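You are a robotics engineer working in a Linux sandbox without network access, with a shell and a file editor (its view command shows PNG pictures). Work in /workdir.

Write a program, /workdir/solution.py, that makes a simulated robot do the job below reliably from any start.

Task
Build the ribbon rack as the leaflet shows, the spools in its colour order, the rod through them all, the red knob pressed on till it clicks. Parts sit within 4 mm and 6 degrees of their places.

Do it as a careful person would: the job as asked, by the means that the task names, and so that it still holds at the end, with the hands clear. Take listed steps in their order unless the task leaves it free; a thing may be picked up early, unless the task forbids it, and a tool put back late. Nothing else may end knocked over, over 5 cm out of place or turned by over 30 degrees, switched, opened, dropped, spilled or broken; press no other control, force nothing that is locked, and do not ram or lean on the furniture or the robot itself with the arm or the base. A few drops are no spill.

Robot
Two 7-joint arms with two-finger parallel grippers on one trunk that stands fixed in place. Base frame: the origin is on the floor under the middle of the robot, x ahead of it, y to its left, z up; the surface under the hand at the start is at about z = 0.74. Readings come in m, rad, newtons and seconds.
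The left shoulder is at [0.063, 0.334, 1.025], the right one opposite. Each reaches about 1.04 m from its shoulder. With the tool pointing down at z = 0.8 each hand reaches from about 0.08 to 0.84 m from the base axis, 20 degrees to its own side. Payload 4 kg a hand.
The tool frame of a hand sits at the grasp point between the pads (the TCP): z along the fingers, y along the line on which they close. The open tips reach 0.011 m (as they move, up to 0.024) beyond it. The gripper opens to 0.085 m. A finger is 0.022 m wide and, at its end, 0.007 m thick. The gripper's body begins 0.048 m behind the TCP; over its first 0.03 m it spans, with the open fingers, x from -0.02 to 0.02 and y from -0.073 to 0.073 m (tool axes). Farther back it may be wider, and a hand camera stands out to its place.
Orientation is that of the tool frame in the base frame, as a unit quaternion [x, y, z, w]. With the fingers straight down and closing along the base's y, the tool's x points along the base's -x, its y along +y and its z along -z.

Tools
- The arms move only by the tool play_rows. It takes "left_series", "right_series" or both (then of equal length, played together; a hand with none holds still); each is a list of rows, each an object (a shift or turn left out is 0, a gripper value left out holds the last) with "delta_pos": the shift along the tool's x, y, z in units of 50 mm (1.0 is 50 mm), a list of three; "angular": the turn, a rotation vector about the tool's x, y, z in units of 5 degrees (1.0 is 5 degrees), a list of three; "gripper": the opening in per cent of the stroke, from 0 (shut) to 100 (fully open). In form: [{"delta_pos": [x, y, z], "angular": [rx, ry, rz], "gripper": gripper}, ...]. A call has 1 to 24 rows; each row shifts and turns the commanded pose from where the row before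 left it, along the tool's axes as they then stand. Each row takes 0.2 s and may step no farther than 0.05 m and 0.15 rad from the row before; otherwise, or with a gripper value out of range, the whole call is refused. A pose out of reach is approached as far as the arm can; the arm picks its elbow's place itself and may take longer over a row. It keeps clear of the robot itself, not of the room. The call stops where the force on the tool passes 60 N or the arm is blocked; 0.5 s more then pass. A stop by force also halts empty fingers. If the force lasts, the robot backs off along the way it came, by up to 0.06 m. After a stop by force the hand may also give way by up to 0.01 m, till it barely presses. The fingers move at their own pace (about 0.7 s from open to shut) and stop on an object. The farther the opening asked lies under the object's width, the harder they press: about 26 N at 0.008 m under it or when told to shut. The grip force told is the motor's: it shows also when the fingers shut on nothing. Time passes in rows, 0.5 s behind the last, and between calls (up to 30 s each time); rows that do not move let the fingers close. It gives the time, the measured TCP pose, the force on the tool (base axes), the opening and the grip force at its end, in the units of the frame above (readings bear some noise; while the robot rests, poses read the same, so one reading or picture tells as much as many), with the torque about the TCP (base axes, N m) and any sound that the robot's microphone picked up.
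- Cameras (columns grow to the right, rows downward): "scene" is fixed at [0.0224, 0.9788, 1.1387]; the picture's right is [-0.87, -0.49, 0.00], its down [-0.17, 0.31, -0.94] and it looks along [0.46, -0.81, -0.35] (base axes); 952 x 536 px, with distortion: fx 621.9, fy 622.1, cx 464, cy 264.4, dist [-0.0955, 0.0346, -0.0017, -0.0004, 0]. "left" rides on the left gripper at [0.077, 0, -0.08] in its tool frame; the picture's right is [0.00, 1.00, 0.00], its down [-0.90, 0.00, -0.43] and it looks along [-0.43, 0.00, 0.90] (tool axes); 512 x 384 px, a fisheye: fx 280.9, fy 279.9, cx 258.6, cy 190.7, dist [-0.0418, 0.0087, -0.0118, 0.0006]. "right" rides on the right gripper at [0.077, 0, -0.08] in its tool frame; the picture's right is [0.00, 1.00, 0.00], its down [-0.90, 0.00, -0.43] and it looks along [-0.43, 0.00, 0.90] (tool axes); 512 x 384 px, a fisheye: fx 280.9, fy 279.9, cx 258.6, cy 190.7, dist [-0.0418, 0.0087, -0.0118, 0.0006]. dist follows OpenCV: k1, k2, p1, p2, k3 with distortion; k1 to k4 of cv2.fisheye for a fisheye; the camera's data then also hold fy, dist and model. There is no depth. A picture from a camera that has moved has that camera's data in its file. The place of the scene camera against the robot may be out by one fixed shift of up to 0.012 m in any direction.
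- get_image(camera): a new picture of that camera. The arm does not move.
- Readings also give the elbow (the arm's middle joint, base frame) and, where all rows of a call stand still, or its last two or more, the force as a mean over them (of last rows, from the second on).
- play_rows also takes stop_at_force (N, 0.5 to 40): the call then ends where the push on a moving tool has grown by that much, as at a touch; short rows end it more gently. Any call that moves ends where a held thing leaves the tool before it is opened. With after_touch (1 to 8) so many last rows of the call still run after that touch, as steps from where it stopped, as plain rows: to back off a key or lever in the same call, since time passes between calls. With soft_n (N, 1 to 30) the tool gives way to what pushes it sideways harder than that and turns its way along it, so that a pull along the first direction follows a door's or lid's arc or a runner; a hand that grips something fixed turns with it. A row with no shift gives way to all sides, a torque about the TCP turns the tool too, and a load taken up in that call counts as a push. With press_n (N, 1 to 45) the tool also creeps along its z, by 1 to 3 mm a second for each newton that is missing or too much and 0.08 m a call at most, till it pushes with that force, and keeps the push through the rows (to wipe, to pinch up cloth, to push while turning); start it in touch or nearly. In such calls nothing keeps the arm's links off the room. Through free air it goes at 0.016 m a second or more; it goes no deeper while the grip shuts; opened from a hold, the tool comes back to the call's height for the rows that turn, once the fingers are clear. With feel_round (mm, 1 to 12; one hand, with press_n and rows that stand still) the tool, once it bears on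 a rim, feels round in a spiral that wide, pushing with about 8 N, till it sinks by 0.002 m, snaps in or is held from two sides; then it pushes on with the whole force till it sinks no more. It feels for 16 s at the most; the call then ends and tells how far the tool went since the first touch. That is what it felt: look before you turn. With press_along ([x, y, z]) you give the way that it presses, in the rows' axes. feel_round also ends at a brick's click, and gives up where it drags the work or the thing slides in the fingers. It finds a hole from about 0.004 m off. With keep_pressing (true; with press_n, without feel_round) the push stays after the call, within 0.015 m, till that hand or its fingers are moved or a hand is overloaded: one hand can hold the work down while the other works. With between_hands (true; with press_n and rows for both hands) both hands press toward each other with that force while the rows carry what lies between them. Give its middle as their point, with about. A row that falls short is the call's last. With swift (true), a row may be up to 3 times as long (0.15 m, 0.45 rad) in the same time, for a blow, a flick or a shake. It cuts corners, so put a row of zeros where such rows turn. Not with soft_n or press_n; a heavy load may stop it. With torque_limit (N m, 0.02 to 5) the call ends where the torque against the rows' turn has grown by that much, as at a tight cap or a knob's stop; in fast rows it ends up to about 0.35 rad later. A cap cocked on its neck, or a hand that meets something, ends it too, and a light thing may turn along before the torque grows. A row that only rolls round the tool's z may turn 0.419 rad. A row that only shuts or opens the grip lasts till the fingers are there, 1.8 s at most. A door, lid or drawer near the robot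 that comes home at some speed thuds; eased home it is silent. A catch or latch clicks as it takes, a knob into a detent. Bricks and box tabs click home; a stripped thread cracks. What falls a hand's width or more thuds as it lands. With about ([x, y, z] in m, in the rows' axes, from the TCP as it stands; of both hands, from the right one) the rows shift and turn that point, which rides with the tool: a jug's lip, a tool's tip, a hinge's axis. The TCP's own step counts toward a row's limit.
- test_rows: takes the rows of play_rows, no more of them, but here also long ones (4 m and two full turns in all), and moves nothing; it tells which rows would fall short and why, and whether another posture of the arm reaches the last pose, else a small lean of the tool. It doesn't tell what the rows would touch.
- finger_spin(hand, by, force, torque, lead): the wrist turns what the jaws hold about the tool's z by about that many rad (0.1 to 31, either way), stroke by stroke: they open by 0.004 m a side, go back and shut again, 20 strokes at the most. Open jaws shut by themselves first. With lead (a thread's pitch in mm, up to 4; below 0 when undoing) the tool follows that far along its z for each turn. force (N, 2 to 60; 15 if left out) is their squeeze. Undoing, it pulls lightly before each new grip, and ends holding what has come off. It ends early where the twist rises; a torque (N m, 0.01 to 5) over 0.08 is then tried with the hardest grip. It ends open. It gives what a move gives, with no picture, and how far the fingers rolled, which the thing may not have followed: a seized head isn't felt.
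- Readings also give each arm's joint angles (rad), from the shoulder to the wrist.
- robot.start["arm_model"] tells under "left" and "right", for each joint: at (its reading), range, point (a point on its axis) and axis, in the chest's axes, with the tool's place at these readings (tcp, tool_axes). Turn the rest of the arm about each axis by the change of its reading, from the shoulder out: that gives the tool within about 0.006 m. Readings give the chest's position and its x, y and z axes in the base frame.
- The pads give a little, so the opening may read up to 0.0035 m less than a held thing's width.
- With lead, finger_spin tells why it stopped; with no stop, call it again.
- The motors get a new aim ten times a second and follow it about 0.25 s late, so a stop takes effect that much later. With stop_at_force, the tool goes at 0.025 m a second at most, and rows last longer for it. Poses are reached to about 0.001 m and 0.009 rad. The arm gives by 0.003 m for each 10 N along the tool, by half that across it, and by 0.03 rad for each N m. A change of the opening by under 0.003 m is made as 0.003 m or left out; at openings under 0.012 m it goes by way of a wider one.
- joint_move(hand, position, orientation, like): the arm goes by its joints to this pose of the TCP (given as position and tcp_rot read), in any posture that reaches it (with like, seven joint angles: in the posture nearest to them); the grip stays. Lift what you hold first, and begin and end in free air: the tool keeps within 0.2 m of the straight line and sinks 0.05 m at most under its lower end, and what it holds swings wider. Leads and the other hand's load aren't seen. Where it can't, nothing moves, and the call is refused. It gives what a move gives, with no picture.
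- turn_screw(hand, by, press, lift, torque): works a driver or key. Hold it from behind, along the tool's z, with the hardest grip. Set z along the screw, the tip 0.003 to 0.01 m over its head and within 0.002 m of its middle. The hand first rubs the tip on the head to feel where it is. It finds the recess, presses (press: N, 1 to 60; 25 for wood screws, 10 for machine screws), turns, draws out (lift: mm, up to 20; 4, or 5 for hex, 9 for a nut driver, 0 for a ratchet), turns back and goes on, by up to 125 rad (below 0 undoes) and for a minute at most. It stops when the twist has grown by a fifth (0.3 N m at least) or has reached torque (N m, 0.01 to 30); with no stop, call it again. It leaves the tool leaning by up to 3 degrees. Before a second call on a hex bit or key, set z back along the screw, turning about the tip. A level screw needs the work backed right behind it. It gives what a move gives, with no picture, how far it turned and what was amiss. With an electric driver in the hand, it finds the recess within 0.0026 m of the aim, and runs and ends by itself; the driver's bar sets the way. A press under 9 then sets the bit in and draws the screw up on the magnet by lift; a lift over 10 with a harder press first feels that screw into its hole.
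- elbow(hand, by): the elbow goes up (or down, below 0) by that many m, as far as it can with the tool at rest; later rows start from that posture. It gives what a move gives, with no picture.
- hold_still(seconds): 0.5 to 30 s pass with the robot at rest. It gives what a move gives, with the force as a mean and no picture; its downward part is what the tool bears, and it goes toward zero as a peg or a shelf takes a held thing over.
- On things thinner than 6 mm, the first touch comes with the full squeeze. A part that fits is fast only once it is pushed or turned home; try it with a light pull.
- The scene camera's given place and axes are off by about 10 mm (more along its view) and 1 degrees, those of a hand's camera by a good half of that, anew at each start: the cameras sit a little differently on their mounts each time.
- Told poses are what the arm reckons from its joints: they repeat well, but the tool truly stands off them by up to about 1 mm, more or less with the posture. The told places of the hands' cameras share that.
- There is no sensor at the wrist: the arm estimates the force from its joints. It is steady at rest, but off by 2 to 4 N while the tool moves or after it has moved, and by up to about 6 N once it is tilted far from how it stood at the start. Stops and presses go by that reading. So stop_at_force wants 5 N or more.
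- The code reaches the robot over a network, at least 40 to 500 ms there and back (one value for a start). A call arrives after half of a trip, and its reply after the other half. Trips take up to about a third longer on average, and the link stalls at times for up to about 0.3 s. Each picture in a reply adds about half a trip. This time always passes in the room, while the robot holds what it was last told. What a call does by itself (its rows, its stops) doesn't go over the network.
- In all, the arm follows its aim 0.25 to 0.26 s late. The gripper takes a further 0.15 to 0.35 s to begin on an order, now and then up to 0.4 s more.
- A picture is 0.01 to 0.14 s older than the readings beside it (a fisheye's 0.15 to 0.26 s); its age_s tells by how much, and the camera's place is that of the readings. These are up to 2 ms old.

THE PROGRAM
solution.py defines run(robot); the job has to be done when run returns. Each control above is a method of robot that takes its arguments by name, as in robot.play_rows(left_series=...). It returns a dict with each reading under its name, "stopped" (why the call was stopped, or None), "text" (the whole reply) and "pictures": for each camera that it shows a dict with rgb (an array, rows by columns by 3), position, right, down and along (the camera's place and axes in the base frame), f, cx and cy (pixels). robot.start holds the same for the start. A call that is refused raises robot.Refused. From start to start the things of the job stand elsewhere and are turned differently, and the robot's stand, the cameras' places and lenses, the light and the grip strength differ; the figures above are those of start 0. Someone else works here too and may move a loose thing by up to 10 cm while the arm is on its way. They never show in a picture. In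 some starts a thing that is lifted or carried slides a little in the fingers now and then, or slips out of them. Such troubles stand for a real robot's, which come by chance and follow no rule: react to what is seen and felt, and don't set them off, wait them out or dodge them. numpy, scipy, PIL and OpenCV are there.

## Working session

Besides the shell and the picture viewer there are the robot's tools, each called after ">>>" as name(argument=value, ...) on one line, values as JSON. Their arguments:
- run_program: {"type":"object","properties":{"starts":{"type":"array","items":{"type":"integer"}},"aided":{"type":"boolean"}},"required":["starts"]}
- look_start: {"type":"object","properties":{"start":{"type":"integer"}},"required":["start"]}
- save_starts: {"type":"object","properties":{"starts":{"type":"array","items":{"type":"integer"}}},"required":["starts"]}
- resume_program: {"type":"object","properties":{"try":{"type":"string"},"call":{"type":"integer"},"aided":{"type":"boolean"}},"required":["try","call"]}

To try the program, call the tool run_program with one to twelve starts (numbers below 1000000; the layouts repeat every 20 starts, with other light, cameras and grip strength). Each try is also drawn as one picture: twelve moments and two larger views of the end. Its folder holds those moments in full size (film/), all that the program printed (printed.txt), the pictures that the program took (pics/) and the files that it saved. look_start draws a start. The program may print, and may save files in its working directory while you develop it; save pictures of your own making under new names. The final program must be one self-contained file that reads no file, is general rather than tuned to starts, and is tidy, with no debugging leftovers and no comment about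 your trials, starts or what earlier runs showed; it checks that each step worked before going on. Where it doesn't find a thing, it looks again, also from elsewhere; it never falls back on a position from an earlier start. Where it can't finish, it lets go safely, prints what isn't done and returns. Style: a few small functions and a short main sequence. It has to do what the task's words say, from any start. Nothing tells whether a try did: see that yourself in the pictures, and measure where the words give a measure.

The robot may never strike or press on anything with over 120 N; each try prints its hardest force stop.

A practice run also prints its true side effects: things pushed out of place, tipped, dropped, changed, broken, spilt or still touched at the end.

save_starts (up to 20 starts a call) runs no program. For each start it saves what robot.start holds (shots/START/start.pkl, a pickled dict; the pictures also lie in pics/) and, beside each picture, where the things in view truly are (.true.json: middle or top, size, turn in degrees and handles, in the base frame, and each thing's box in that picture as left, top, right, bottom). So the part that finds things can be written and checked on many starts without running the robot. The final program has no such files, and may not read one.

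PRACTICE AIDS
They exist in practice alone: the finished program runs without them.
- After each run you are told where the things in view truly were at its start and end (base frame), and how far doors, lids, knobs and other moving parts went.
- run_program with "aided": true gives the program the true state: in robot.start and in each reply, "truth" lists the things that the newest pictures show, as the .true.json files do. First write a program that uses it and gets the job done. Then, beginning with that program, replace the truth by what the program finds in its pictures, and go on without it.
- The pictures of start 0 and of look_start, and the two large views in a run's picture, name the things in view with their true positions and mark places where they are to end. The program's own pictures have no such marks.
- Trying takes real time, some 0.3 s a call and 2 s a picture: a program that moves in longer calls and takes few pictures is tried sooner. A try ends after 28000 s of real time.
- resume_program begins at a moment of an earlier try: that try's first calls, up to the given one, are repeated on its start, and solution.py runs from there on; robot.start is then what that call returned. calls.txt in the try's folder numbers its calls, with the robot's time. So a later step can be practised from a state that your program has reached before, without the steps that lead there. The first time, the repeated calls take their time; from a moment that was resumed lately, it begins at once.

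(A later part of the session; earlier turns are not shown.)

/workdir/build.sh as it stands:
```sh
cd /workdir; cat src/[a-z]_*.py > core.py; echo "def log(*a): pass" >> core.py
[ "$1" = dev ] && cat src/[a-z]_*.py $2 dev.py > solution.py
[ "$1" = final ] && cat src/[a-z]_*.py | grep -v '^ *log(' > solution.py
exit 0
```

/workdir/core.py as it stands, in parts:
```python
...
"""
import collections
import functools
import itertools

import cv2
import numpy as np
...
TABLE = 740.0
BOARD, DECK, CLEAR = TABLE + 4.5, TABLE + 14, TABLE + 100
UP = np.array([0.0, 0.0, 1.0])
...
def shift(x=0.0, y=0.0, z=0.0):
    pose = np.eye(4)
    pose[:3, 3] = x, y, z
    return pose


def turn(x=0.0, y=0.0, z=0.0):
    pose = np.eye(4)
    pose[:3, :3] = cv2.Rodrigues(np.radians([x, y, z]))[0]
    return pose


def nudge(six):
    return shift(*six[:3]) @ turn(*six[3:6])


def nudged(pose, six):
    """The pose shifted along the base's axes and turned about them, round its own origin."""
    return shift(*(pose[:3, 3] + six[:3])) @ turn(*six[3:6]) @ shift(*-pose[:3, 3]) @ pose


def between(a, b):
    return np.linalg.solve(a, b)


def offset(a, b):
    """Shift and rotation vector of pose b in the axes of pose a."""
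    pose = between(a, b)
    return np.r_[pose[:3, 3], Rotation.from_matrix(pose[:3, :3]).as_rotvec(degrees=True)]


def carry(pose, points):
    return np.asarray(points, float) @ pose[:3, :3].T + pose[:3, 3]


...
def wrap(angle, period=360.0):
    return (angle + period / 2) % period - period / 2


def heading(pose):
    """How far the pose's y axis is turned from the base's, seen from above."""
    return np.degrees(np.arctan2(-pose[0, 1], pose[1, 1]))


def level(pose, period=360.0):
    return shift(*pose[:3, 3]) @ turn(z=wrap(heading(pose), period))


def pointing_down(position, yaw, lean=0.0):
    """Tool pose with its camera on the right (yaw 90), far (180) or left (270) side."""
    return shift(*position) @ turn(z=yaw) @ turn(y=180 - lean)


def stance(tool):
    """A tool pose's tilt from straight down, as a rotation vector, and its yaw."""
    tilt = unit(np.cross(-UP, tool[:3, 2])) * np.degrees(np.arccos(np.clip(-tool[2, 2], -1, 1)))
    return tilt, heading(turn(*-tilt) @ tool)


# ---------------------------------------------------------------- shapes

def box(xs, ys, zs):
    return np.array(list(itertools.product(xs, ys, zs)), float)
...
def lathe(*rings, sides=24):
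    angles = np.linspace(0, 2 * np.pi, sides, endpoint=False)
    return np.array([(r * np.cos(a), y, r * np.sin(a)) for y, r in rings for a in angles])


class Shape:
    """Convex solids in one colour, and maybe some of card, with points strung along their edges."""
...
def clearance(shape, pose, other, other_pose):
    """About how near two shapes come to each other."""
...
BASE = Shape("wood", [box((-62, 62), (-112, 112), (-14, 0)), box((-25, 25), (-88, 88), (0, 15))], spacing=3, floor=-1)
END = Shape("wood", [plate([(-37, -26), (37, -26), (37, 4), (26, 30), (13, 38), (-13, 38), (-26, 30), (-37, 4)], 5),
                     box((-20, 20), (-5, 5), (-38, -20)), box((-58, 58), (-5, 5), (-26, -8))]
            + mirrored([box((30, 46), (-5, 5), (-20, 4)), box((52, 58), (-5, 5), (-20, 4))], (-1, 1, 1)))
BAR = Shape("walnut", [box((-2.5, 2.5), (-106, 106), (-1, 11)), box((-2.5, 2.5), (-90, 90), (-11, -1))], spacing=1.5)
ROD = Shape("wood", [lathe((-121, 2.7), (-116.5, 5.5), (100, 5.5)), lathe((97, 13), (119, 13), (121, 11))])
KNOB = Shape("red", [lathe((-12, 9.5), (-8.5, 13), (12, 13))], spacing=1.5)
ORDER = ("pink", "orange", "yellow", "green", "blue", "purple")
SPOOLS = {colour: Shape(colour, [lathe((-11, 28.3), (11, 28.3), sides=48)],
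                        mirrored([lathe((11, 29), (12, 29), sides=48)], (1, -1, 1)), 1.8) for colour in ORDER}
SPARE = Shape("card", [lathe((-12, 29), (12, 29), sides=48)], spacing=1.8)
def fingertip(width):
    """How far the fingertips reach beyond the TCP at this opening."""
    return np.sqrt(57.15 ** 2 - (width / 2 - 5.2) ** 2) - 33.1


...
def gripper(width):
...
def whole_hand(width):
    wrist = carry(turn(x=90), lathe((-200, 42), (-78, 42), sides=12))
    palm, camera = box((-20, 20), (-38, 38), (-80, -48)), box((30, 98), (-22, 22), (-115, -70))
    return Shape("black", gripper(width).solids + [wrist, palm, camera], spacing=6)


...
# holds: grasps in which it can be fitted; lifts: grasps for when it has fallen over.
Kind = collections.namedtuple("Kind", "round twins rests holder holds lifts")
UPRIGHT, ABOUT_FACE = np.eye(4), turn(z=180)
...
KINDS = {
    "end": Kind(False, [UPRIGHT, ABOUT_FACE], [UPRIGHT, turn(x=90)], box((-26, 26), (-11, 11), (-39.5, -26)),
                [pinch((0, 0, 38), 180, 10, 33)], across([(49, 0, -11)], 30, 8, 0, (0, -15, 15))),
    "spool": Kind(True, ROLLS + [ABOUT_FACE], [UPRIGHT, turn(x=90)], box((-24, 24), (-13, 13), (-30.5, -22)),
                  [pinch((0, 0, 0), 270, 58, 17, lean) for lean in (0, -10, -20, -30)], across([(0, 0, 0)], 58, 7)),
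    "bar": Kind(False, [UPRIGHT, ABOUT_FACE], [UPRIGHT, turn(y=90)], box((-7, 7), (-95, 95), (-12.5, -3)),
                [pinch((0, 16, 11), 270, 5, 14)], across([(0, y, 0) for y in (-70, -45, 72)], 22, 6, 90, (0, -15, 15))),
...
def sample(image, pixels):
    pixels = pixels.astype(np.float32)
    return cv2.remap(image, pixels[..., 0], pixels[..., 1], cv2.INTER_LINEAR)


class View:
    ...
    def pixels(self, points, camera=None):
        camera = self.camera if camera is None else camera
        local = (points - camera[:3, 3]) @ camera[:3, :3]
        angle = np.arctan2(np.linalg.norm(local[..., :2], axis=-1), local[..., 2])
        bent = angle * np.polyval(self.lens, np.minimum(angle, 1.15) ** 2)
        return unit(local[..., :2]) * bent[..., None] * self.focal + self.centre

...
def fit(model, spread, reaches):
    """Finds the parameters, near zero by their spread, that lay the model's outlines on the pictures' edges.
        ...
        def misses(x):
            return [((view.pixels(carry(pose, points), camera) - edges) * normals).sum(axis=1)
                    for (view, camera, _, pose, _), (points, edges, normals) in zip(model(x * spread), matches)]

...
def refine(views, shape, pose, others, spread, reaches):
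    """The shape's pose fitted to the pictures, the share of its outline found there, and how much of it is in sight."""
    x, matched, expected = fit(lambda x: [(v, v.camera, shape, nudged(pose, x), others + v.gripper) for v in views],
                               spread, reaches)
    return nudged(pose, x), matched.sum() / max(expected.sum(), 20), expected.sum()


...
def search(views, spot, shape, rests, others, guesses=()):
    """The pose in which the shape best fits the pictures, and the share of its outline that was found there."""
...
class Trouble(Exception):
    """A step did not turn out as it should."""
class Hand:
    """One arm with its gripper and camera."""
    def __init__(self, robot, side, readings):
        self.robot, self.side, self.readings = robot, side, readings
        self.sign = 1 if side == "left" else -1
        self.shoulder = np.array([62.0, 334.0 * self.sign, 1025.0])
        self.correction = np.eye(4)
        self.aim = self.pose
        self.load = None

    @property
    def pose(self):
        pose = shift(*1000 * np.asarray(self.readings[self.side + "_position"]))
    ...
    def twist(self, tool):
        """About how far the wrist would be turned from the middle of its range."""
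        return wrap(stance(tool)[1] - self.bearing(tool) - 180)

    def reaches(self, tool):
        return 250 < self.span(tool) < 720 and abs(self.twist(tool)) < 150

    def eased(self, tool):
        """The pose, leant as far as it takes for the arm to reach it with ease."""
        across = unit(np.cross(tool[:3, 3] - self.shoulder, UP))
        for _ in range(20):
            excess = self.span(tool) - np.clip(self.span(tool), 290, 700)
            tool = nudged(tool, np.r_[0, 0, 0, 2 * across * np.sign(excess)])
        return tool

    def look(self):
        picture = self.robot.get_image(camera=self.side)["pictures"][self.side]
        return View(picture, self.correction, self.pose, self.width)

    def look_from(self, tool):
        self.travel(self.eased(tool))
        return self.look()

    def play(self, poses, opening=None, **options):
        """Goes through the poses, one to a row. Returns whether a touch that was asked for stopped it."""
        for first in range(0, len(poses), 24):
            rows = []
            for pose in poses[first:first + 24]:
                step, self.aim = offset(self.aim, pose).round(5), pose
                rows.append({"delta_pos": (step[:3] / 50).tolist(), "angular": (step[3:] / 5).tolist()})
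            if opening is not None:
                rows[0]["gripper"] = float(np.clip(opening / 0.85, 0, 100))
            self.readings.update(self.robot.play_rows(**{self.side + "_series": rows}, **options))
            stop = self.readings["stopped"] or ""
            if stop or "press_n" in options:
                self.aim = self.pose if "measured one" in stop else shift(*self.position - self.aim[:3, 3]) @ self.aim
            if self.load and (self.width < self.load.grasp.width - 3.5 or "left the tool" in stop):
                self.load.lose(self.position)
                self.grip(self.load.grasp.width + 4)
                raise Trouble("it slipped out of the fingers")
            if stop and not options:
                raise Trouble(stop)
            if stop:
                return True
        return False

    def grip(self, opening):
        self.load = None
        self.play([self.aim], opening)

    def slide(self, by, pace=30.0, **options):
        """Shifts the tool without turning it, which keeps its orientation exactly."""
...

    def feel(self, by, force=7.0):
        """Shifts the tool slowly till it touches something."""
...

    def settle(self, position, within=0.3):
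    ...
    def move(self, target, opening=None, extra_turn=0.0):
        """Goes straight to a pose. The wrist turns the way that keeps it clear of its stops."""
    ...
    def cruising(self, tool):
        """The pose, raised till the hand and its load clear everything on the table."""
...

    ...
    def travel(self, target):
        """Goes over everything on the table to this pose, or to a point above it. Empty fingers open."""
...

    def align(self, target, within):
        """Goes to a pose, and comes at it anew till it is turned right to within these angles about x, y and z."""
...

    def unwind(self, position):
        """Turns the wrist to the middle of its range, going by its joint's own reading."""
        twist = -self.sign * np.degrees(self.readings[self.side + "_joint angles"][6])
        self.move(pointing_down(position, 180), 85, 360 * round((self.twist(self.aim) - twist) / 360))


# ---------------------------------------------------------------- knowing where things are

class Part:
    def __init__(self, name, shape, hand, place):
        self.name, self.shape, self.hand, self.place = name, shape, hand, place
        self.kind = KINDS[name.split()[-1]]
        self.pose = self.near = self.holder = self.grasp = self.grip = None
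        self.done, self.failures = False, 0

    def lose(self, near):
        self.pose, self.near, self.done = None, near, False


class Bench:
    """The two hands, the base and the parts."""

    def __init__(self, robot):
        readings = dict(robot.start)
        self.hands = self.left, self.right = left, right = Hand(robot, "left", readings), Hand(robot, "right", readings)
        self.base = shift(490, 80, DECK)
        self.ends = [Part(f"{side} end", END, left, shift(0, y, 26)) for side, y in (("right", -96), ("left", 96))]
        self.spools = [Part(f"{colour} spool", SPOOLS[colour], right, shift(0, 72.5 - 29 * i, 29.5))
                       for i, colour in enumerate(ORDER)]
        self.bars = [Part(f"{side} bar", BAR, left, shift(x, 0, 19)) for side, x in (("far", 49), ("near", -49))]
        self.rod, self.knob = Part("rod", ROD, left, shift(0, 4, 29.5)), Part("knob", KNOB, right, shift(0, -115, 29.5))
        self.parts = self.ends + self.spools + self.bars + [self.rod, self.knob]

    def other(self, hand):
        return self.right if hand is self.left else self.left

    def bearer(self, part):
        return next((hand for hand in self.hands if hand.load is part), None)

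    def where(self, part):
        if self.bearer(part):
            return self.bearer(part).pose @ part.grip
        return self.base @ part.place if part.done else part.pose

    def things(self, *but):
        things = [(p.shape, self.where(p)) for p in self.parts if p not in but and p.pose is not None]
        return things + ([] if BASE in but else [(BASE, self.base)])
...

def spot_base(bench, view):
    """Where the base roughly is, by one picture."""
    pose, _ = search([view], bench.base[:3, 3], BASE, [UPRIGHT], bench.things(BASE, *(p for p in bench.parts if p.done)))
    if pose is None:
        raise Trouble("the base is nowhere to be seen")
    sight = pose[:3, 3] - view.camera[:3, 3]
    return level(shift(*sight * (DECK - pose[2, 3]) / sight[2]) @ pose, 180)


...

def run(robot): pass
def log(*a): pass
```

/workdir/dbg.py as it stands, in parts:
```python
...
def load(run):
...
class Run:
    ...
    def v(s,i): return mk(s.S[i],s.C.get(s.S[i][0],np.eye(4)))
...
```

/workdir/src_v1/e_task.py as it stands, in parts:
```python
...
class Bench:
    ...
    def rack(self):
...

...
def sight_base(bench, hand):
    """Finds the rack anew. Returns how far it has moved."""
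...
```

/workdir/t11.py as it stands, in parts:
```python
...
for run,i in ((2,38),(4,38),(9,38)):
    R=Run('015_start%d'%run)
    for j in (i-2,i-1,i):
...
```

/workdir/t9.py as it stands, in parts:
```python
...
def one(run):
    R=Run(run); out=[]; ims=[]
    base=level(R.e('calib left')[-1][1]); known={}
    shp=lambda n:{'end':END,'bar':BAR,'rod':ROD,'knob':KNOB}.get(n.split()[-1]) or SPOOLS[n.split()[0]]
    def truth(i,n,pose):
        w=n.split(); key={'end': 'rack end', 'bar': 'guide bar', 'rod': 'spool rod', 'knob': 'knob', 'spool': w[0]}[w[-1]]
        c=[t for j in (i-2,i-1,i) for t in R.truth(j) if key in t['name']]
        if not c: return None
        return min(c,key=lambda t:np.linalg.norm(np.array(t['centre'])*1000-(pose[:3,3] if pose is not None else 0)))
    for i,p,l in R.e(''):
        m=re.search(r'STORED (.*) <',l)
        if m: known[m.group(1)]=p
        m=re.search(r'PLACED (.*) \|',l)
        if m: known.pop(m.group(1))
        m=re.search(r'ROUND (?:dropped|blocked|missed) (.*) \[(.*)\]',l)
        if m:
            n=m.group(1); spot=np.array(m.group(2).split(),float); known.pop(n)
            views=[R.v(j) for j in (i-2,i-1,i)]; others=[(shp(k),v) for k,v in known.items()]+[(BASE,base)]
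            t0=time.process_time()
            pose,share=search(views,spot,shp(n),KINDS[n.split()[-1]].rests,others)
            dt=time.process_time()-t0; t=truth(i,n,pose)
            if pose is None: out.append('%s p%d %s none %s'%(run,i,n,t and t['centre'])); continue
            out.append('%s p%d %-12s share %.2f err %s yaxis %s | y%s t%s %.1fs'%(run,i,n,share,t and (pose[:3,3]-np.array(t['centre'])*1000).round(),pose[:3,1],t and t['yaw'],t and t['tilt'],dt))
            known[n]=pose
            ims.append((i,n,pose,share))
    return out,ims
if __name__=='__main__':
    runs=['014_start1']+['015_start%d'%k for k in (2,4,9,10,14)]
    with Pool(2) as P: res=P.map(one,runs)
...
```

View /workdir/v/m.png

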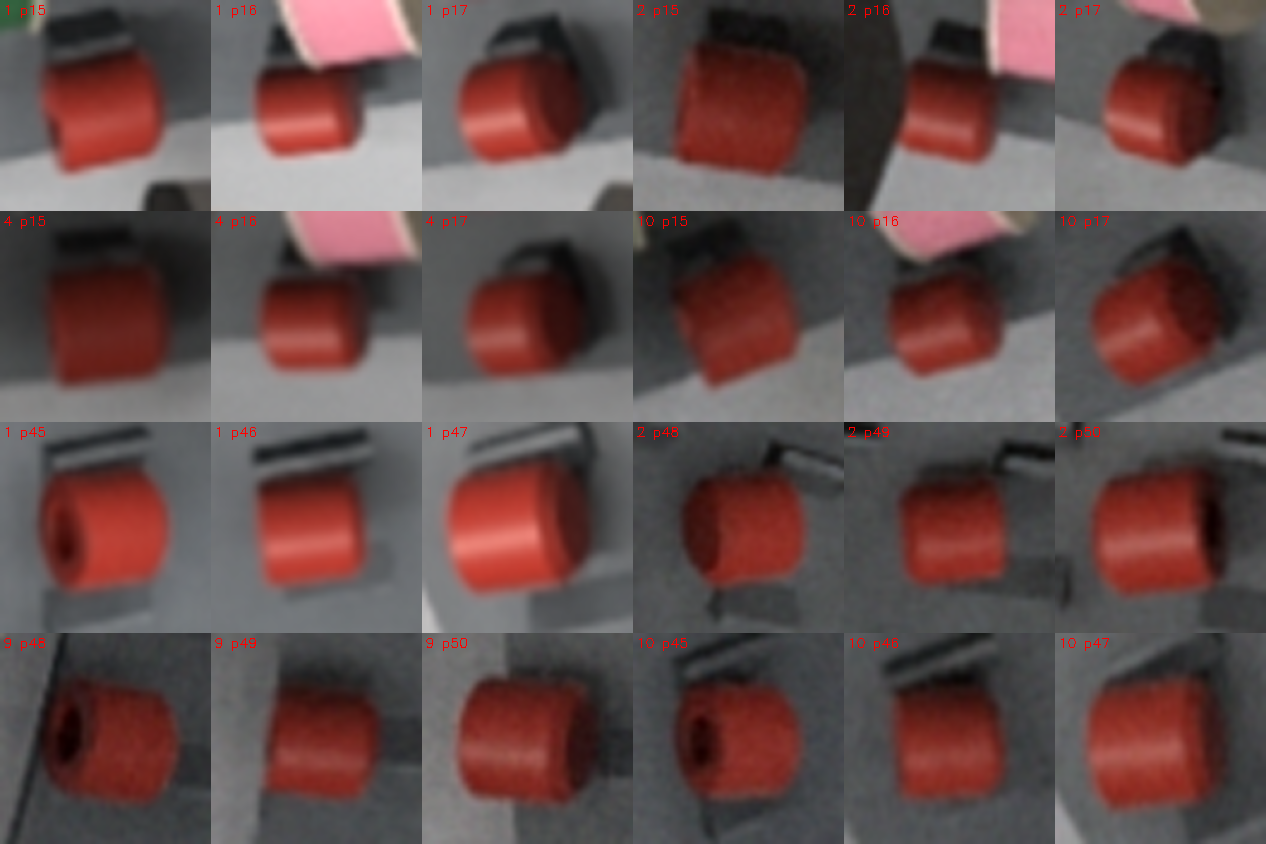

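```bash
cd /workdir && python - <<'E'
s=open('src/b_parts.py').read()
s=s.replace('''Kind = collections.namedtuple("Kind", "round twins rests holder holds lifts")''','''Kind = collections.namedtuple("Kind", "round twins rests holder holds lifts")''')
s=s.replace('''"end": Kind(False, [UPRIGHT, ABOUT_FACE], [UPRIGHT, turn(x=90)]''','''"end": Kind(False, [UPRIGHT, ABOUT_FACE], [UPRIGHT, turn(x=-90)]''')
s=s.replace('''[UPRIGHT, turn(y=90)]''','''[UPRIGHT, turn(y=-90)]''')
open('src/b_parts.py','w').write(s)

s=open('src/a_geometry.py').read()
s=s.replace('''import itertools
''','''import itertools
import re
''')
s=s.replace('''    return tilt, heading(turn(*-tilt) @ tool)
''','''    return tilt, heading(turn(*-tilt) @ tool)


def slant(tool):
    return np.linalg.norm(stance(tool)[0])
''')
open('src/a_geometry.py','w').write(s)

s=open('src/d_hand.py').read()
s=s.replace('''        self.load = None

    @property
    def pose''','''        self.load, self.heard_click = None, False

    @property
    def pose''')
s=s.replace("abs(self.twist(tool)) < 150","abs(self.twist(tool)) < 158")
s=s.replace('''            self.readings.update(self.robot.play_rows(**{self.side + "_series": rows}, **options))
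''','''            try:
                self.readings.update(self.robot.play_rows(**{self.side + "_series": rows}, **options))
            except self.robot.Refused as refusal:
                self.aim = self.pose
                raise Trouble(str(refusal)) from refusal
            self.heard_click = bool(re.search("heard:.*(snap|click)", self.readings["text"]))
''')
s=s.replace("self.load.lose(self.position)","self.load.lose(self.pose @ self.load.grip)")
s=s.replace('''    def unwind(self, position):''','''    def close_on(self, target, width):
        """Feels its way in along the fingers and closes them. Returns how far short of the target it stayed."""
        along, opening = target[:3, 2], self.width
        self.settle(target[:3, 3] - 42 * along, 0.5)
        if self.feel(target[:3, 3] - self.position):
            self.slide((fingertip(opening) - fingertip(width) - 1.5) * along)
        short = (target[:3, 3] - self.position) @ along
        if short < 10:
            self.grip(0)
        log('gripped', self.side, self.width, offset(target, self.pose))
        if not -2 < self.width - width < 2.5:
            self.grip(opening)
            self.slide(-60 * along, 15)
            raise Trouble("the fingers did not close on it")
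        return short

    def let_go(self):
        self.grip(self.width + 8)
        self.slide(-60 * self.aim[:3, 2], 15)

    def unwind(self, position):''')
open('src/d_hand.py','w').write(s)

s=open('src/e_task.py').read()
cal=s[s.index('def spot_base'):s.index('def run(')]
open('src/e_task.py','w').write('''

# ---------------------------------------------------------------- knowing where things are

FLAT = (5, 5, 0.03, 0.03, 0.03, 4)


class Part:
    def __init__(self, name, shape, hand, place):
        self.name, self.shape, self.hand, self.place = name, shape, hand, place
        self.kind = KINDS[name.split()[-1]]
        self.pose = self.last = self.grasp = self.grip = None
        self.holder, self.misses, self.done = [], [], False

    def lose(self, last):
        self.pose, self.last, self.done = None, last, False


class Bench:
    """The two hands, the base and the parts."""

    def __init__(self, robot):
        readings = dict(robot.start)
        self.hands = self.right, self.left = right, left = Hand(robot, "right", readings), Hand(robot, "left", readings)
        self.base = shift(490, 80, DECK)
        self.ends = [Part(f"{side} end", END, left, shift(0, y, 26)) for side, y in (("right", -96), ("left", 96))]
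        spools = [Part(f"{colour} spool", SPOOLS[colour], right, shift(0, 72.5 - 29 * i, 29.5)) for i, colour in enumerate(ORDER)]
        bars = [Part(f"{side} bar", BAR, left, shift(x, 0, 19)) for side, x in (("far", 49), ("near", -49))]
        self.rod, self.knob = Part("rod", ROD, left, shift(0, 4, 29.5)), Part("knob", KNOB, right, shift(0, -115, 29.5))
        self.parts = self.ends + spools + bars + [self.rod, self.knob]
        self.kit = self.parts + [Part("spare spool", SPARE, right, None)]

    def to_do(self):
        return [part for part in self.parts if not part.done]

    def other(self, hand):
        return self.right if hand is self.left else self.left

    def nearer(self, spot):
        return self.left if spot[1] > self.base[1, 3] else self.right

    def bearer(self, part):
        return next((hand for hand in self.hands if hand.load is part), None)

    def where(self, part):
        if self.bearer(part):
            return self.bearer(part).pose @ part.grip
        return self.base @ part.place if part.done else part.pose

    def astray(self, part):
        """How far the part is from its place, in the rack's axes."""
        return offset(self.base @ part.place, self.where(part))

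    def things(self, *but):
        things = [(p.shape, self.where(p)) for p in self.kit if p not in but and p.pose is not None]
        things += [(gripper(round(hand.width)), hand.pose) for hand in self.hands if hand.load]
        return things + ([] if BASE in but else [(BASE, self.base)])

    def unthread(self, hand):
        """Draws a rod or knob that the hand holds on the rack's axis clear along it."""
        if hand.load in (self.rod, self.knob):
            x, y, z = self.astray(hand.load)[:3]
            way = (240 if hand.load is self.rod else 30) - hand.sign * y
            if np.hypot(x, z) < 10 and way > 0:
                hand.slide(way * hand.sign * self.base[:3, 1], 8)

    def park(self, hand, work=None):
        """Takes a hand out of the way of the rack, and of the place where the other one is to work."""
        self.unthread(hand)
        y = max(hand.sign * self.base[1, 3], -np.inf if work is None else hand.sign * work[1])
        hand.travel(hand.eased(pointing_down((490, hand.sign * (round(y, -1) + 300), TABLE + 250), 180)))


'''+cal+'''def sight_base(bench, view):
    """Finds the base anew. Returns how far it has moved."""
    before = bench.base
    pose, share, _ = refine([view], BASE, before, bench.things(BASE), FLAT, (12, 6, 3, 2, 2))
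    log('base', share, _, offset(before, pose)[[0, 1, 5]], pose)
    if share < 0.8:
        bench.base = spot_base(bench, view)
        for reaches in ((25, 20, 12, 6), (12, 6, 3, 2, 2)):
            bench.base, again, _ = refine([view], BASE, bench.base, bench.things(BASE), FLAT, reaches)
        log('TROUBLE? base again', again, _, bench.base)
        pose, share = (bench.base, again) if again > share + 0.05 else (pose, share)
    bench.base = level(pose)
    if share < 0.6:
        raise Trouble("the base cannot be made out")
    return np.linalg.norm((pose - before)[:3, 3])


def still_there(bench, part, views):
    """False if the pictures show that the part is not where it should be."""
    if part.pose is None or bench.bearer(part):
        return True
    pose, share, in_sight = refine(views, part.shape, bench.where(part), bench.things(part), (2, 2, 0.2, 1, 1, 2), (5, 3, 2))
    miss = offset(bench.where(part), pose)
    log('   check', part.name, len(views), share, in_sight, miss)
    return in_sight < 30 or share > 0.4 and np.linalg.norm(miss[:3]) < 4 and np.linalg.norm(miss[3:]) < 6


def identify(bench, part, views, spot):
    pose, share = search(views, spot, part.shape, part.kind.rests, bench.things(), [part.last])
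    log('identify', part.name, share, pose, None if pose is None else pose[:3, 1])
    if share < 0.5:
        return
    if part.kind.round:
        pose = pose @ turn(y=np.degrees(np.arctan2(pose[2, 0], pose[2, 2])))
    sunk = BOARD - part.kind.holder[:, 2].min() - pose[2, 3]
    if pose[2, 2] > 0.99 and abs(sunk) < 4:
        pose = shift(z=sunk) @ level(pose)
        part.holder = [(Shape("grey", [part.kind.holder]), pose)]
    part.pose, part.misses = pose, []


def survey(bench, spot, sought=None):
    """Looks at a spot on the table from three sides, and takes note of what is and is not there."""
    hand = bench.nearer(spot)
    bench.park(bench.other(hand), spot - (0, 60 * hand.sign, 0))
    views = [hand.look_from(pointing_down((spot[0] + x, spot[1] + hand.sign * y, TABLE + z), 180) @ turn(x=-hand.sign * lean))
             for x, y, z, lean in ((-35, -120, 190, 0), (60, 20, 190, 0), (-35, 170, 160, 15))]
    for part in bench.kit:
        if not still_there(bench, part, views):
            log('TROUBLE? moved', part.name, 'TRUTH')
            part.lose(bench.where(part))
    for part in bench.kit:
        if part.pose is None and not bench.bearer(part) and (part is sought or np.linalg.norm((part.last[:3, 3] - spot)[:2]) < 250):
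            identify(bench, part, views, spot)


def find(bench, part):
    """Looks for the part where it was last, then farther and farther off."""
    last = part.last[:3, 3]
    spots = [bench.base[:3, 3] + (x, y, 0) for x in (-110, 50) for y in (-420, -210, 0, 210, 420)]
    for spot in sorted([last] + spots, key=lambda spot: np.linalg.norm(spot - last)):
        survey(bench, spot, part)
        if part.pose is not None:
            return
    raise Trouble("it is nowhere to be seen")


def find_bore(bench, knob):
    """Looks closely at one face of the knob to tell which way its bore points."""
    hand = bench.nearer(knob.pose[:3, 3])
    bench.park(bench.other(hand), knob.pose[:3, 3])
    lookouts = [pointing_down(knob.pose[:3, 3], heading(knob.pose) + yaw, 20) @ shift(z=-110) for yaw in (90, 270)]
    view = hand.look_from(min(lookouts, key=lambda tool: abs(hand.twist(tool))))
    pose = refine([view], KNOB, knob.pose, bench.things(knob), FLAT, (6, 3, 2))[0]
    face = 12 * np.sign(between(pose, view.camera)[1, 3])
    middle, rim = (sample(view.hsv, view.pixels(carry(pose, lathe((face, r))))[None])[..., 2].mean() for r in (2.5, 9))
    log('bore', face, middle / rim, pose, pose[:3, 1])
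    if (middle < 0.75 * rim) != (face > 0):
        knob.pose = knob.pose @ ABOUT_FACE


def overlook(bench, hand):
    return hand.look_from(bench.base @ pointing_down((-50, 125 * hand.sign, 150), 180))


def inspect(bench, hand):
    """Checks where the rack stands, and that what has been fitted sits in its place."""
    bench.park(bench.other(hand))
    view = overlook(bench, hand)
    if sight_base(bench, view) > 5:
        view = overlook(bench, hand)
        sight_base(bench, view)
    if not all(still_there(bench, part, [view]) for part in bench.parts if part.done):
        log('TROUBLE? doubt')
        survey(bench, bench.base[:3, 3] + (0, 10 * hand.sign, 0))
''')

open('src/f_fetch.py','w').write('''

# ---------------------------------------------------------------- getting hold of a part

def offering(hand):
    """The pose in which a hand holds a part out, upright, for the other one."""
    return shift(430, 30, TABLE + 180) @ turn(x=-90 * hand.sign) @ pointing_down((0, 0, 0), 180)


def ready(hand, part, grasp):
    return hand is part.hand and any(grasp is hold for hold in part.kind.holds)


def can_offer(hand, part, grasp):
    return hand is not part.hand and (offering(hand) @ np.linalg.inv(grasp.pose))[2, 2] > 0.9


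def strain(hand, tool, width, slack, obstacles):
    """How awkward it is for the hand to close its fingers by this slack at this pose."""
    if slant(tool) > 50 or not hand.reaches(tool) or not hand.reaches(hand.cruising(tool @ shift(z=-75))):
        return np.inf
    shape, pose = whole_hand(width + slack), tool @ shift(z=fingertip(width) - fingertip(width + slack) - 3)
    room = [clearance(shape, pose, *thing) for thing in obstacles] + [carry(pose, shape.corners)[:, 2].min() - TABLE]
    return slant(tool) + abs(hand.twist(tool)) / 20 + 6 * np.clip(3 - np.array(room), 0, 15).sum()


def choose_grasp(bench, part):
    """The easiest way to take the part: ready to fit, else to be handed over, else to be laid down elsewhere."""
    obstacles = bench.things(part) + [holder for other in bench.kit for holder in other.holder]
    helper, options = bench.bearer(part), []
    if helper:
        obstacles.append((whole_hand(round(helper.width)), helper.pose))
    for hand, grasp in itertools.product(bench.hands, part.kind.holds + part.kind.lifts):
        if ready(hand, part, grasp):
            detour = min(70, strain(hand, bench.base @ part.place @ grasp.pose, grasp.width, 0, []))
        else:
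            detour = np.inf if helper else 80 if can_offer(hand, part, grasp) else 130
        for twin, slack in itertools.product(part.kind.twins, (16, 7)) if detour < np.inf else ():
            tool = part.pose @ twin @ grasp.pose
            cost = detour - slack + strain(hand, tool, grasp.width, slack, obstacles)
            cost += 25 * sum(np.linalg.norm(offset(tool, miss)) < 20 for miss in part.misses)
            options.append((cost, hand, part.pose @ twin, grasp, slack))
    cost, hand, part.pose, grasp, slack = min(options, key=lambda option: option[0])
    log('grasp', part.name, cost, hand.side, ready(hand, part, grasp), slack, *stance(part.pose @ grasp.pose), grasp.pose[:3, 3])
    if cost == np.inf:
        part.lose(part.pose)
        raise Trouble("it is out of reach")
    return hand, grasp, slack


def sight(bench, hand, part):
    pose, share, _ = refine([hand.look()], part.shape, part.pose, bench.things(part), FLAT, (12, 8, 5, 3, 2))
    log('pick', part.name, share, _, offset(part.pose, pose)[[0, 1, 2, 5]], pose)
    if share < 0.5:
        part.lose(part.pose)
        raise Trouble("it is not where it was")
    part.pose = pose


def take(bench, part):
    """Takes the part from where it lies, or from the other hand."""
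    helper = bench.bearer(part)
    hand, grasp, slack = choose_grasp(bench, part)
    if not helper:
        bench.park(bench.other(hand), part.pose[:3, 3])
    hand.travel(part.pose @ grasp.pose @ shift(z=-75))
    sight(bench, hand, part)
    hand.move(part.pose @ grasp.pose @ shift(z=-45), grasp.width + slack)
    try:
        sight(bench, hand, part)
        short = hand.close_on(part.pose @ grasp.pose, grasp.width)
    except Trouble:
        part.misses.append(hand.aim @ shift(z=55))
        part.lose(part.last if part.pose is None else part.pose)
        hand.slide(-30 * hand.aim[:3, 2])
        raise
    if helper:
        helper.let_go()
        bench.park(helper)
    hand.load, part.grasp, part.grip = part, grasp, shift(z=short) @ np.linalg.inv(grasp.pose)


def offer(bench, hand):
    """Turns the held part upright for the other hand."""
    part, pose = hand.load, offering(hand)
    bench.park(part.hand, pose[:3, 3])
    hand.travel(pointing_down(pose[:3, 3], 180))
    hand.move(pose)
    part.pose = bench.where(part)


def lay_down(bench, hand):
    """Sets the held part on the table in front of the rack, where both hands reach it."""
    part = hand.load
    for each in (bench.other(hand), hand):
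        bench.park(each)
    poses = [shift(*bench.base[:2, 3] - (140, 0), TABLE - carry(rest, part.shape.corners)[:, 2].min()) @ rest @ twin
             for rest in part.kind.rests for twin in part.kind.twins]
    tool = min((pose @ np.linalg.inv(part.grip) for pose in poses), key=lambda t: slant(t) + abs(hand.twist(t)) / 10)
    hand.travel(tool)
    hand.feel(tool[:3, 3] - hand.position)
    part.lose(bench.where(part))
    hand.let_go()


def fetch(bench, part):
    """Gets the part into the hand that is to fit it, held the right way."""
    for _ in range(6):
        hand = bench.bearer(part)
        if not hand:
            if part.pose is None:
                find(bench, part)
            if part is bench.knob:
                find_bore(bench, part)
            take(bench, part)
        elif part.pose is not None and ready(hand, part, part.grasp):
            return
        elif part.pose is not None and can_offer(hand, part, part.grasp):
            offer(bench, hand)
            take(bench, part)
        else:
            lay_down(bench, hand)
    raise Trouble("it cannot be taken the right way")
''')

open('src/g_steps.py','w').write('''

# ---------------------------------------------------------------- the steps

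def tool_for(bench, part, away):
    return bench.base @ shift(*away) @ part.place @ np.linalg.inv(part.grip)


def convey(bench, part, away):
    """Carries the held part to so far from its place, with a look at how it hangs before it is lowered."""
    hand = part.hand
    bench.unthread(hand)
    hand.travel(tool_for(bench, part, away))
    view, tries = hand.look(), []
    for z, pitch in itertools.product((0, 10, 20, 28), (0, -10, 10)):
        def model(x, grip=shift(z=z) @ turn(y=pitch) @ part.grip):
            return [(view, view.camera, part.shape, hand.pose @ nudge(x) @ grip, bench.things(part))]
        x, matched, expected = fit(model, IN_HAND, (12, 8, 5, 3, 2))
        tries.append((matched[0] / max(expected[0], 20), between(hand.pose, model(x)[0][3])))
        log('   hang', part.name, z, pitch, matched, expected, x)
        if tries[-1][0] > 0.75:
            break
    part.grip = max(tries, key=lambda t: t[0])[1]
    hand.move(tool_for(bench, part, away))


IN_HAND = [3, 0.6, 3, 0.3, 4, 1]


def measure(bench, part, *lookouts):
    """Finds how the part sits in the fingers. Returns where the rack stands in the same pictures."""
    hand, helper = part.hand, bench.other(part.hand)
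    views = [hand.look()] + [helper.look_from(bench.base @ lookout) for lookout in lookouts]
    ends = [end for end in bench.ends if end.done]
    around, tool = bench.things(part, BASE, *ends), hand.pose

    def model(x):
        base = nudged(bench.base, x[6:])
        pieces = [(part.shape, tool @ nudge(x) @ part.grip), (BASE, base)] + [(END, base @ end.place) for end in ends]
        return [(view, shift(*x[12 + 3 * k:15 + 3 * k]) @ view.camera, *piece, pieces[:i] + pieces[i + 1:] + around + view.gripper)
                for i, piece in enumerate(pieces) for k, view in enumerate(views)]

    x, matched, expected = fit(model, [*IN_HAND, *FLAT, 0, 0, 0] + [0.7, 0.7, 0.5] * len(lookouts), (12, 8, 5, 3, 2, 2))
    log('measure', part.name, x[:6], x[[6, 7, 11]], matched, expected, offset(part.grasp.pose @ nudge(x) @ part.grip, np.eye(4)))
    count = len(views)
    if matched[:count].sum() < 0.45 * expected[:count].sum():
        part.lose(bench.where(part))
        raise Trouble("it has shifted in the fingers")
    part.grip = nudge(x) @ part.grip
    if matched[count:].sum() < 0.5 * expected[count:].sum() - 20 or np.linalg.norm(x[6:8]) > 5:
        raise Trouble("the base is not where it was")
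    return level(nudged(bench.base, x[6:]))


def bring(bench, part, away, point=(0, 0, 0)):
    """Shifts the held part till this point of it lies so far from its place."""
    hand = part.hand
    hand.settle(hand.position + carry(bench.base @ shift(*away) @ part.place, point) - carry(bench.where(part), point))


def lower(bench, part, clear):
    """Lowers the part into its place by feel, lining it up once more at the height where it just clears the rack."""
    hand = part.hand
    if hand.feel((clear - bench.astray(part)[2]) * UP):
        raise Trouble("it touched too early")
    bring(bench, part, (0, 0, clear))
    hand.feel(-(clear + 3) * UP)
    log('down', part.name, bench.astray(part))
    if bench.astray(part)[2] > 5:
        hand.play([hand.aim] * 2, press_n=8, feel_round=3)
        log('felt round', part.name, bench.astray(part))
    if bench.astray(part)[2] > 5:
        raise Trouble("it did not go in")
    part.done = True
    hand.let_go()


def seat_end(bench, end):
    convey(bench, end, (0, 150 - end.place[1, 3], 45))
    bench.base = measure(bench, end, pointing_down((-20, -50, 150), 180))
    bench.park(bench.right, (bench.base @ end.place)[:3, 3])
    end.hand.move(tool_for(bench, end, (0, 0, 55)))
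    end.hand.align(tool_for(bench, end, (-22, 0, 40)), (0.4, 0.4, 0.3))
    if sight_base(bench, end.hand.look()) > 3:
        raise Trouble("the base is not where it was")
    bring(bench, end, (0, 0, 40))
    lower(bench, end, 16)


def seat_spool(bench, spool):
    convey(bench, spool, (0, 0, 70))
    measure(bench, spool)
    spool.hand.align(tool_for(bench, spool, (0, 0, 70)), (1, 1, 1))
    lower(bench, spool, 25)


def seat_bar(bench, bar):
    convey(bench, bar, (0, 0, 65))
    bench.base = measure(bench, bar, pointing_down((bar.place[0, 3] + 30, -170, 150), 180))
    bar.hand.align(tool_for(bench, bar, (0, 0, 45)), (0.3, 1, 0.15))
    lower(bench, bar, 26)


def thread_rod(bench, rod):
    """Pushes the rod through in stages, while the other hand watches that the rack is not dragged along."""
    hand = rod.hand
    convey(bench, rod, (0, 250, 20))
    bench.base = measure(bench, rod, pointing_down((75, 70, 110), 160), pointing_down((-50, 70, 120), 160))
    view = overlook(bench, bench.right)
    hand.align(tool_for(bench, rod, (0, 240, 0)), (0.2, 2, 0.2))
    bring(bench, rod, (0, 224, 0), (0, -121, 0))
    along = bench.base[:3, 1]
    sight_base(bench, view)
    for y in (204, 180, 150, 120, 90, 60, 35, 14, 0):
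        stop = hand.feel(along * (y - bench.astray(rod)[1]))
        log('rod', stop, bench.astray(rod))
        if sight_base(bench, bench.right.look()) > 5 or bench.astray(rod)[1] > y + 4:
            raise Trouble("it does not go through")
    rod.done = True
    hand.let_go()


def squeeze(bench, anchor, step):
    """Moves the knob one step along the rod, whose head is held where it is. Returns the force between the hands."""
    along = bench.base[:3, 1]
    bench.right.slide(step * along)
    bench.left.slide((anchor - bench.left.position) @ along * along)
    return (bench.left.force - bench.right.force) @ along / 2


def snap_on(bench, knob):
    """Presses the knob on till it clicks, and tries it with a light pull."""
    bench.base = measure(bench, knob)
    knob.hand.align(tool_for(bench, knob, (0, -30, 0)), (1, 1, 1))
    bring(bench, knob, (0, -22, 0), (0, 12, 0))
    anchor, clicked, force = bench.left.position, False, 0
    knob.hand.feel(21 * bench.base[:3, 1])
    for _ in range(25):
        if clicked or force > 32 or bench.astray(knob)[1] > 8:
            break
        force = squeeze(bench, anchor, 2)
        clicked = any(hand.heard_click for hand in bench.hands)
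    log('pressed', clicked, force, bench.astray(knob), bench.where(knob))
    for _ in range(25):
        force = squeeze(bench, anchor, -3)
        log('   pull', force, bench.astray(knob)[1], (bench.left.position - anchor)[1])
        if bench.astray(knob)[1] < -12:
            break
        if clicked and force < -5:
            return squeeze(bench, anchor, 3)
    raise Trouble("it did not click on")


def press_knob(bench, knob):
    convey(bench, knob, (0, -32, 0))
    head = tool_for(bench, bench.rod, (0, 0, 0))
    bench.left.travel(head @ shift(z=-75))
    bench.left.move(head @ shift(z=-45), 42)
    bench.left.close_on(head, bench.rod.grasp.width)
    try:
        snap_on(bench, knob)
    finally:
        bench.left.let_go()
    knob.done = True
    knob.hand.let_go()


STEPS = {"end": seat_end, "spool": seat_spool, "bar": seat_bar, "rod": thread_rod, "knob": press_knob}


def fit_part(bench, part):
    inspect(bench, bench.other(part.hand) if part.hand.load else part.hand)
    if part is bench.to_do()[0] or bench.bearer(part):
        fetch(bench, part)
        STEPS[part.name.split()[-1]](bench, part)
        inspect(bench, part.hand)


def persist(step, *arguments, tries=6):
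    for left in reversed(range(tries)):
        try:
            return step(*arguments)
        except Trouble as trouble:
            log('TROUBLE', step.__name__, getattr(arguments[-1], 'name', ''), trouble, 'TRUTH')
            if not left:
                raise


def prepare(bench):
    for hand in bench.hands:
        persist(hand.unwind, (490, 80 + 290 * hand.sign, TABLE + 320))
    for hand in bench.hands:
        persist(calibrate, bench, hand)
    for part in bench.kit:
        part.last = shift(-35, 300 * part.hand.sign) @ bench.base


def clear_hands(bench):
    for hand in bench.hands:
        if hand.load:
            lay_down(bench, hand)
        bench.park(hand)


def run(robot):
    bench = Bench(robot)
    try:
        prepare(bench)
        for _ in range(2 * len(bench.parts)):
            if bench.to_do():
                persist(fit_part, bench, bench.to_do()[0])
    except Trouble as trouble:
        print("Stopped:", trouble)
    with contextlib.suppress(Trouble):
        persist(clear_hands, bench)
    if bench.to_do():
        print("Not fitted:", ", ".join(part.name for part in bench.to_do()))
    log('VERDICT', *[hand.look() and '' for hand in bench.hands])
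''')
s=open('src/a_geometry.py').read()
s=s.replace('''import collections
''','''import collections
import contextlib
''')
open('src/a_geometry.py','w').write(s)
E
sh build.sh dev; python -m pyflakes solution.py; cat > t12.py <<'E'
# offline: initial surveys
from dbg import *
import core,time
from multiprocessing import Pool
class Rob:
    def __init__(s,l): s.start=l
def one(run):
    R=Run(run); b=Bench(Rob(R.S[0][2])); b.base=level(R.e('calib left')[-1][1]); out=[]
    T={l.split('STORED ')[1].split(' <')[0]:p for i,p,l in R.e('STORED')}
    for hand,i in ((b.left,14),(b.right,17)):
        views=[R.v(j) for j in (i-2,i-1,i)]; spot=b.base[:3,3]+(-35,300*hand.sign,0)
        for p in b.kit:
            if p.hand is hand:
                p.last=shift(*spot); t0=time.process_time(); L=[]; core.log=lambda *a:L.append(a)
                identify(b,p,views,spot)
                e='' if p.pose is None else min((np.r_[(p.pose-t)[:3,3],wrap(heading(p.pose)-heading(t),180)] for t in T.values()),key=lambda e:np.linalg.norm(e[:3])).round().astype(int)
                out.append('%s %.2f/%d %s %.0fs'%(p.name[:4],L[-1][2],len(L)-1,str(e).replace('  ',' '),time.process_time()-t0))
    return run[4:]+': '+' | '.join(out)
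if __name__=='__main__':
    with Pool(2) as P: print('\n'.join(P.map(one,['014_start1']+['015_start%d'%k for k in (2,4,9,10,14)])))
E
export OMP_NUM_THREADS=1 OPENBLAS_NUM_THREADS=1; python t12.py
```

```text
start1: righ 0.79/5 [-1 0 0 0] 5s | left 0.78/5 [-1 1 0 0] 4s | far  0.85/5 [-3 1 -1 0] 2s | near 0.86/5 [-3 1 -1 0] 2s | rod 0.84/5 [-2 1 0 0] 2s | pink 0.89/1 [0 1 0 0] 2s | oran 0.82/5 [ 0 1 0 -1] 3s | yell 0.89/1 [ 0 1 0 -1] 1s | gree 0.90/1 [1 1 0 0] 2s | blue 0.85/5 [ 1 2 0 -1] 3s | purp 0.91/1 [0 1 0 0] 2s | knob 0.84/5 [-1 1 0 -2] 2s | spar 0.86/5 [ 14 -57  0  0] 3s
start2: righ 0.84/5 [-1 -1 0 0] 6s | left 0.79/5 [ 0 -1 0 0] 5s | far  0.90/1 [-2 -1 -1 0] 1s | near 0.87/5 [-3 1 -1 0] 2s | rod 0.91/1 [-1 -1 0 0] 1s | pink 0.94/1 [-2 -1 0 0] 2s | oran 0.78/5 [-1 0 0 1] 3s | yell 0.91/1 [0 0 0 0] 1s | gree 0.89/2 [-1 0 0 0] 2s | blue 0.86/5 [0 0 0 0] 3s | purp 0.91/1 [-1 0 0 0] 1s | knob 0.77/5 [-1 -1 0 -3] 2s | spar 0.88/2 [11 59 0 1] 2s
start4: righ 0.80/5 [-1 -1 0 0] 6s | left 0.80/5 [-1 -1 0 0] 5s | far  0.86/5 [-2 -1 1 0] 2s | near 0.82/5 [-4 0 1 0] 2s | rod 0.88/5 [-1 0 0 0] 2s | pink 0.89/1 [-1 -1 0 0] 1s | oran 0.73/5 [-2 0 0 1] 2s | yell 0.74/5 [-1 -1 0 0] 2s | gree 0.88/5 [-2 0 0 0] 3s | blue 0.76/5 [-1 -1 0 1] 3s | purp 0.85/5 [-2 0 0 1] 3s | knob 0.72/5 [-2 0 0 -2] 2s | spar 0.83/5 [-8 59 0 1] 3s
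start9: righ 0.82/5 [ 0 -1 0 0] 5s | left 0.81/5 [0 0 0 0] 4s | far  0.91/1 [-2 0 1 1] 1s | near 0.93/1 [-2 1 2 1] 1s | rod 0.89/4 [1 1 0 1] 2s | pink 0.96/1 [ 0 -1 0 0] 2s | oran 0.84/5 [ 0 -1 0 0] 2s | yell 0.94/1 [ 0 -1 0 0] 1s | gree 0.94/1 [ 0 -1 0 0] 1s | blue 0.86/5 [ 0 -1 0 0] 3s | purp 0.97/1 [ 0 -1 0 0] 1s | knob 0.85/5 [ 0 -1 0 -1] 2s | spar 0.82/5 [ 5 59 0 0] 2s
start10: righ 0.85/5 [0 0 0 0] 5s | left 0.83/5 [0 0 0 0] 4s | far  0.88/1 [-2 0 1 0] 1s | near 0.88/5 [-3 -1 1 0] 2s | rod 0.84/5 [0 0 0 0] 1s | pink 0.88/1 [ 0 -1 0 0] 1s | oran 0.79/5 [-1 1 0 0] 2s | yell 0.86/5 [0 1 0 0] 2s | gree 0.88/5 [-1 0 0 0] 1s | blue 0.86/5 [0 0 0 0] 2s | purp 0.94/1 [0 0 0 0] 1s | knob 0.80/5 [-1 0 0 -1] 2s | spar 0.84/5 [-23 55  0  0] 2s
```

```bash
cd /workdir && python - <<'E'
s=open('src/e_task.py').read()
a=s.index("    sunk = BOARD - part"); b=s.index("    part.pose, part.misses = pose, []")
s=s[:a]+'''    sunk = BOARD - part.kind.holder[:, 2].min() - pose[2, 3]
    if abs(pose[2, 1]) < 0.15 and abs(sunk) < 6:
        holder, stored = Shape("grey", [part.kind.holder]), shift(z=sunk) @ level(pose)
        for _ in range(2):
            stored, as_stored, _ = refine(views, part.shape, stored, bench.things() + [(holder, stored)], FLAT, (5, 2))
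        log('   stored?', as_stored, stored)
        if as_stored > share - 0.15:
            pose, part.holder = level(stored), [(holder, stored)]
'''+s[b:]
s=s.replace("    part.pose, part.misses = pose, []","    part.pose = pose")
open('src/e_task.py','w').write(s)
s=open('t12.py').read()
s=s.replace("out.append('%s %.2f/%d %s %.0fs'%(p.name[:4],L[-1][2],len(L)-1,str(e).replace('  ',' '),time.process_time()-t0))","out.append('%s %+.2f %s'%(p.name[:3],L[-1][1]-L[-2][2] if 'stored' in L[-1][0] else 9,' '.join(map(str,e))))")
open('t12.py','w').write(s)
E
sh build.sh dev; export OMP_NUM_THREADS=1 OPENBLAS_NUM_THREADS=1; python t12.py
```

```text
start1: rig +0.07 -1 0 0 0 | lef -0.01 -1 1 0 0 | far +0.11 0 0 0 0 | nea +0.10 0 1 0 0 | rod -0.03 -2 1 0 0 | pin +0.01 0 1 0 -1 | ora -0.06 0 1 0 -1 | yel -0.05 0 1 0 0 | gre -0.10 0 1 0 0 | blu -0.20 1 2 3 -1 | pur -0.12 0 1 0 0 | kno -0.00 -1 1 0 0 | spa -0.03 14 -57 0 0
start2: rig +0.07 -1 -1 0 0 | lef +0.08 0 -1 0 0 | far -0.01 0 -1 0 0 | nea +0.11 0 -1 0 0 | rod -0.06 -1 -1 0 0 | pin -0.03 -2 -1 0 -1 | ora +0.06 -1 0 0 1 | yel -0.01 0 -1 0 0 | gre -0.04 -1 1 0 -1 | blu +0.04 -1 0 0 0 | pur +0.02 -1 0 0 0 | kno +0.00 -2 -1 0 -1 | spa -0.02 11 59 0 0
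start4: rig +0.14 -1 -2 0 0 | lef +0.13 -1 -1 0 0 | far -0.01 -1 -1 0 0 | nea +0.14 -1 0 0 0 | rod -0.03 -2 0 0 0 | pin -0.02 -1 -1 0 -1 | ora +0.05 -2 0 0 1 | yel +0.01 -1 -1 0 0 | gre -0.02 -2 0 0 1 | blu -0.11 -2 -2 0 1 | pur -0.09 -2 -1 0 1 | kno +0.01 -2 0 0 1 | spa -0.00 -8 59 0 1
start9: rig +0.06 0 0 0 1 | lef +0.14 0 0 0 0 | far +0.01 0 0 0 0 | nea -0.00 0 1 0 0 | rod -0.11 0 1 0 0 | pin -0.03 0 -1 0 -1 | ora -0.01 0 0 0 1 | yel -0.06 0 -1 0 0 | gre -0.05 -1 -1 0 0 | blu -0.17 0 -1 2 0 | pur -0.13 0 -1 0 0 | kno +0.00 0 -1 0 0 | spa +0.03 5 59 0 0
start10: rig +0.08 -1 0 0 0 | lef +0.13 0 0 0 0 | far +0.02 -1 -1 0 0 | nea +0.08 0 -1 0 0 | rod -0.03 -1 0 0 0 | pin -0.01 0 -1 0 -1 | ora -0.02 -1 2 0 0 | yel +0.00 -1 1 0 0 | gre -0.04 -2 1 0 0 | blu -0.02 0 0 0 0 | pur -0.13 0 0 0 0 | kno +0.07 -1 0 0 0 | spa -0.03 -23 56 0 0
start14: rig +0.14 0 -1 0 0 | lef +0.14 1 -1 0 0 | far +0.06 0 -1 0 0 | nea +0.15 1 -1 0 0 | rod -0.01 0 -1 0 0 | pin -0.03 0 -2 0 -1 | ora +0.04 -1 0 0 2 | yel -0.07 -1 -1 0 1 | gre -0.08 -1 -1 0 1 | blu -0.17 1 -1 2 0 | pur -0.02 -1 0 0 1 | kno -0.02 -1 -1 0 0 | spa -0.05 13 57 0 0
```

>>> run_program(starts=[12], aided=true)

```text
start 12: the program ran to its end; ended at 800 s after 543 calls; force stops 0; side effects: none; picture: runs/016_start12/film.png
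truly, at the start (base frame, m): ribbon rack base middle [0.472, 0.133, 0.754], turned -80.0 degrees; rack end middle [0.525, 0.48, 0.784], turned -91.0 degrees; guide bar middle [0.432, 0.431, 0.757], turned -91.0 degrees; rack end middle [0.524, 0.38, 0.784], turned -91.0 degrees; guide bar middle [0.388, 0.432, 0.757], turned -91.0 degrees; pink ribbon spool middle [0.402, -0.171, 0.775], turned -166.0 degrees; orange ribbon spool middle [0.484, -0.088, 0.775], turned -166.0 degrees; yellow ribbon spool middle [0.514, -0.205, 0.775], turned -166.0 degrees; green ribbon spool middle [0.387, -0.113, 0.775], turned -166.0 degrees; blue ribbon spool middle [0.431, -0.287, 0.775], turned -166.0 degrees; purple ribbon spool middle [0.499, -0.147, 0.775], turned -166.0 degrees; spool rod middle [0.34, 0.433, 0.764], turned -105.0 degrees; red end knob middle [0.331, -0.158, 0.765], turned 105.0 degrees; white ribbon spool middle [0.417, -0.229, 0.775], turned -166.0 degrees; ribbon spool board middle [0.438, -0.193, 0.75], turned -76.0 degrees; ribbon rack leaflet middle [0.758, 0.115, 0.873], turned -94.0 degrees
truly, at the end (base frame, m): ribbon rack base middle [0.473, 0.134, 0.754], turned -78.0 degrees; rack end middle [0.492, 0.039, 0.78], turned -78.0 degrees; guide bar middle [0.52, 0.143, 0.773], turned -78.0 degrees; rack end middle [0.453, 0.227, 0.78], turned -78.0 degrees; guide bar middle [0.424, 0.123, 0.773], turned -78.0 degrees; pink ribbon spool middle [0.456, 0.205, 0.783], turned 12.0 degrees; orange ribbon spool middle [0.463, 0.175, 0.783], turned 12.0 degrees; yellow ribbon spool middle [0.471, 0.147, 0.783], turned -168.0 degrees; green ribbon spool middle [0.476, 0.12, 0.783], turned -168.0 degrees; blue ribbon spool middle [0.481, 0.091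, 0.782], turned 13.0 degrees; purple ribbon spool middle [0.489, 0.062, 0.783], turned -168.0 degrees; spool rod middle [0.471, 0.138, 0.783], turned -168.0 degrees; red end knob middle [0.496, 0.021, 0.783], turned 13.0 degrees; white ribbon spool middle [0.416, -0.229, 0.775], turned 14.0 degrees; rack parts board middle [0.449, 0.431, 0.75], turned -91.0 degrees; ribbon spool board middle [0.438, -0.193, 0.75], turned -76.0 degrees
```

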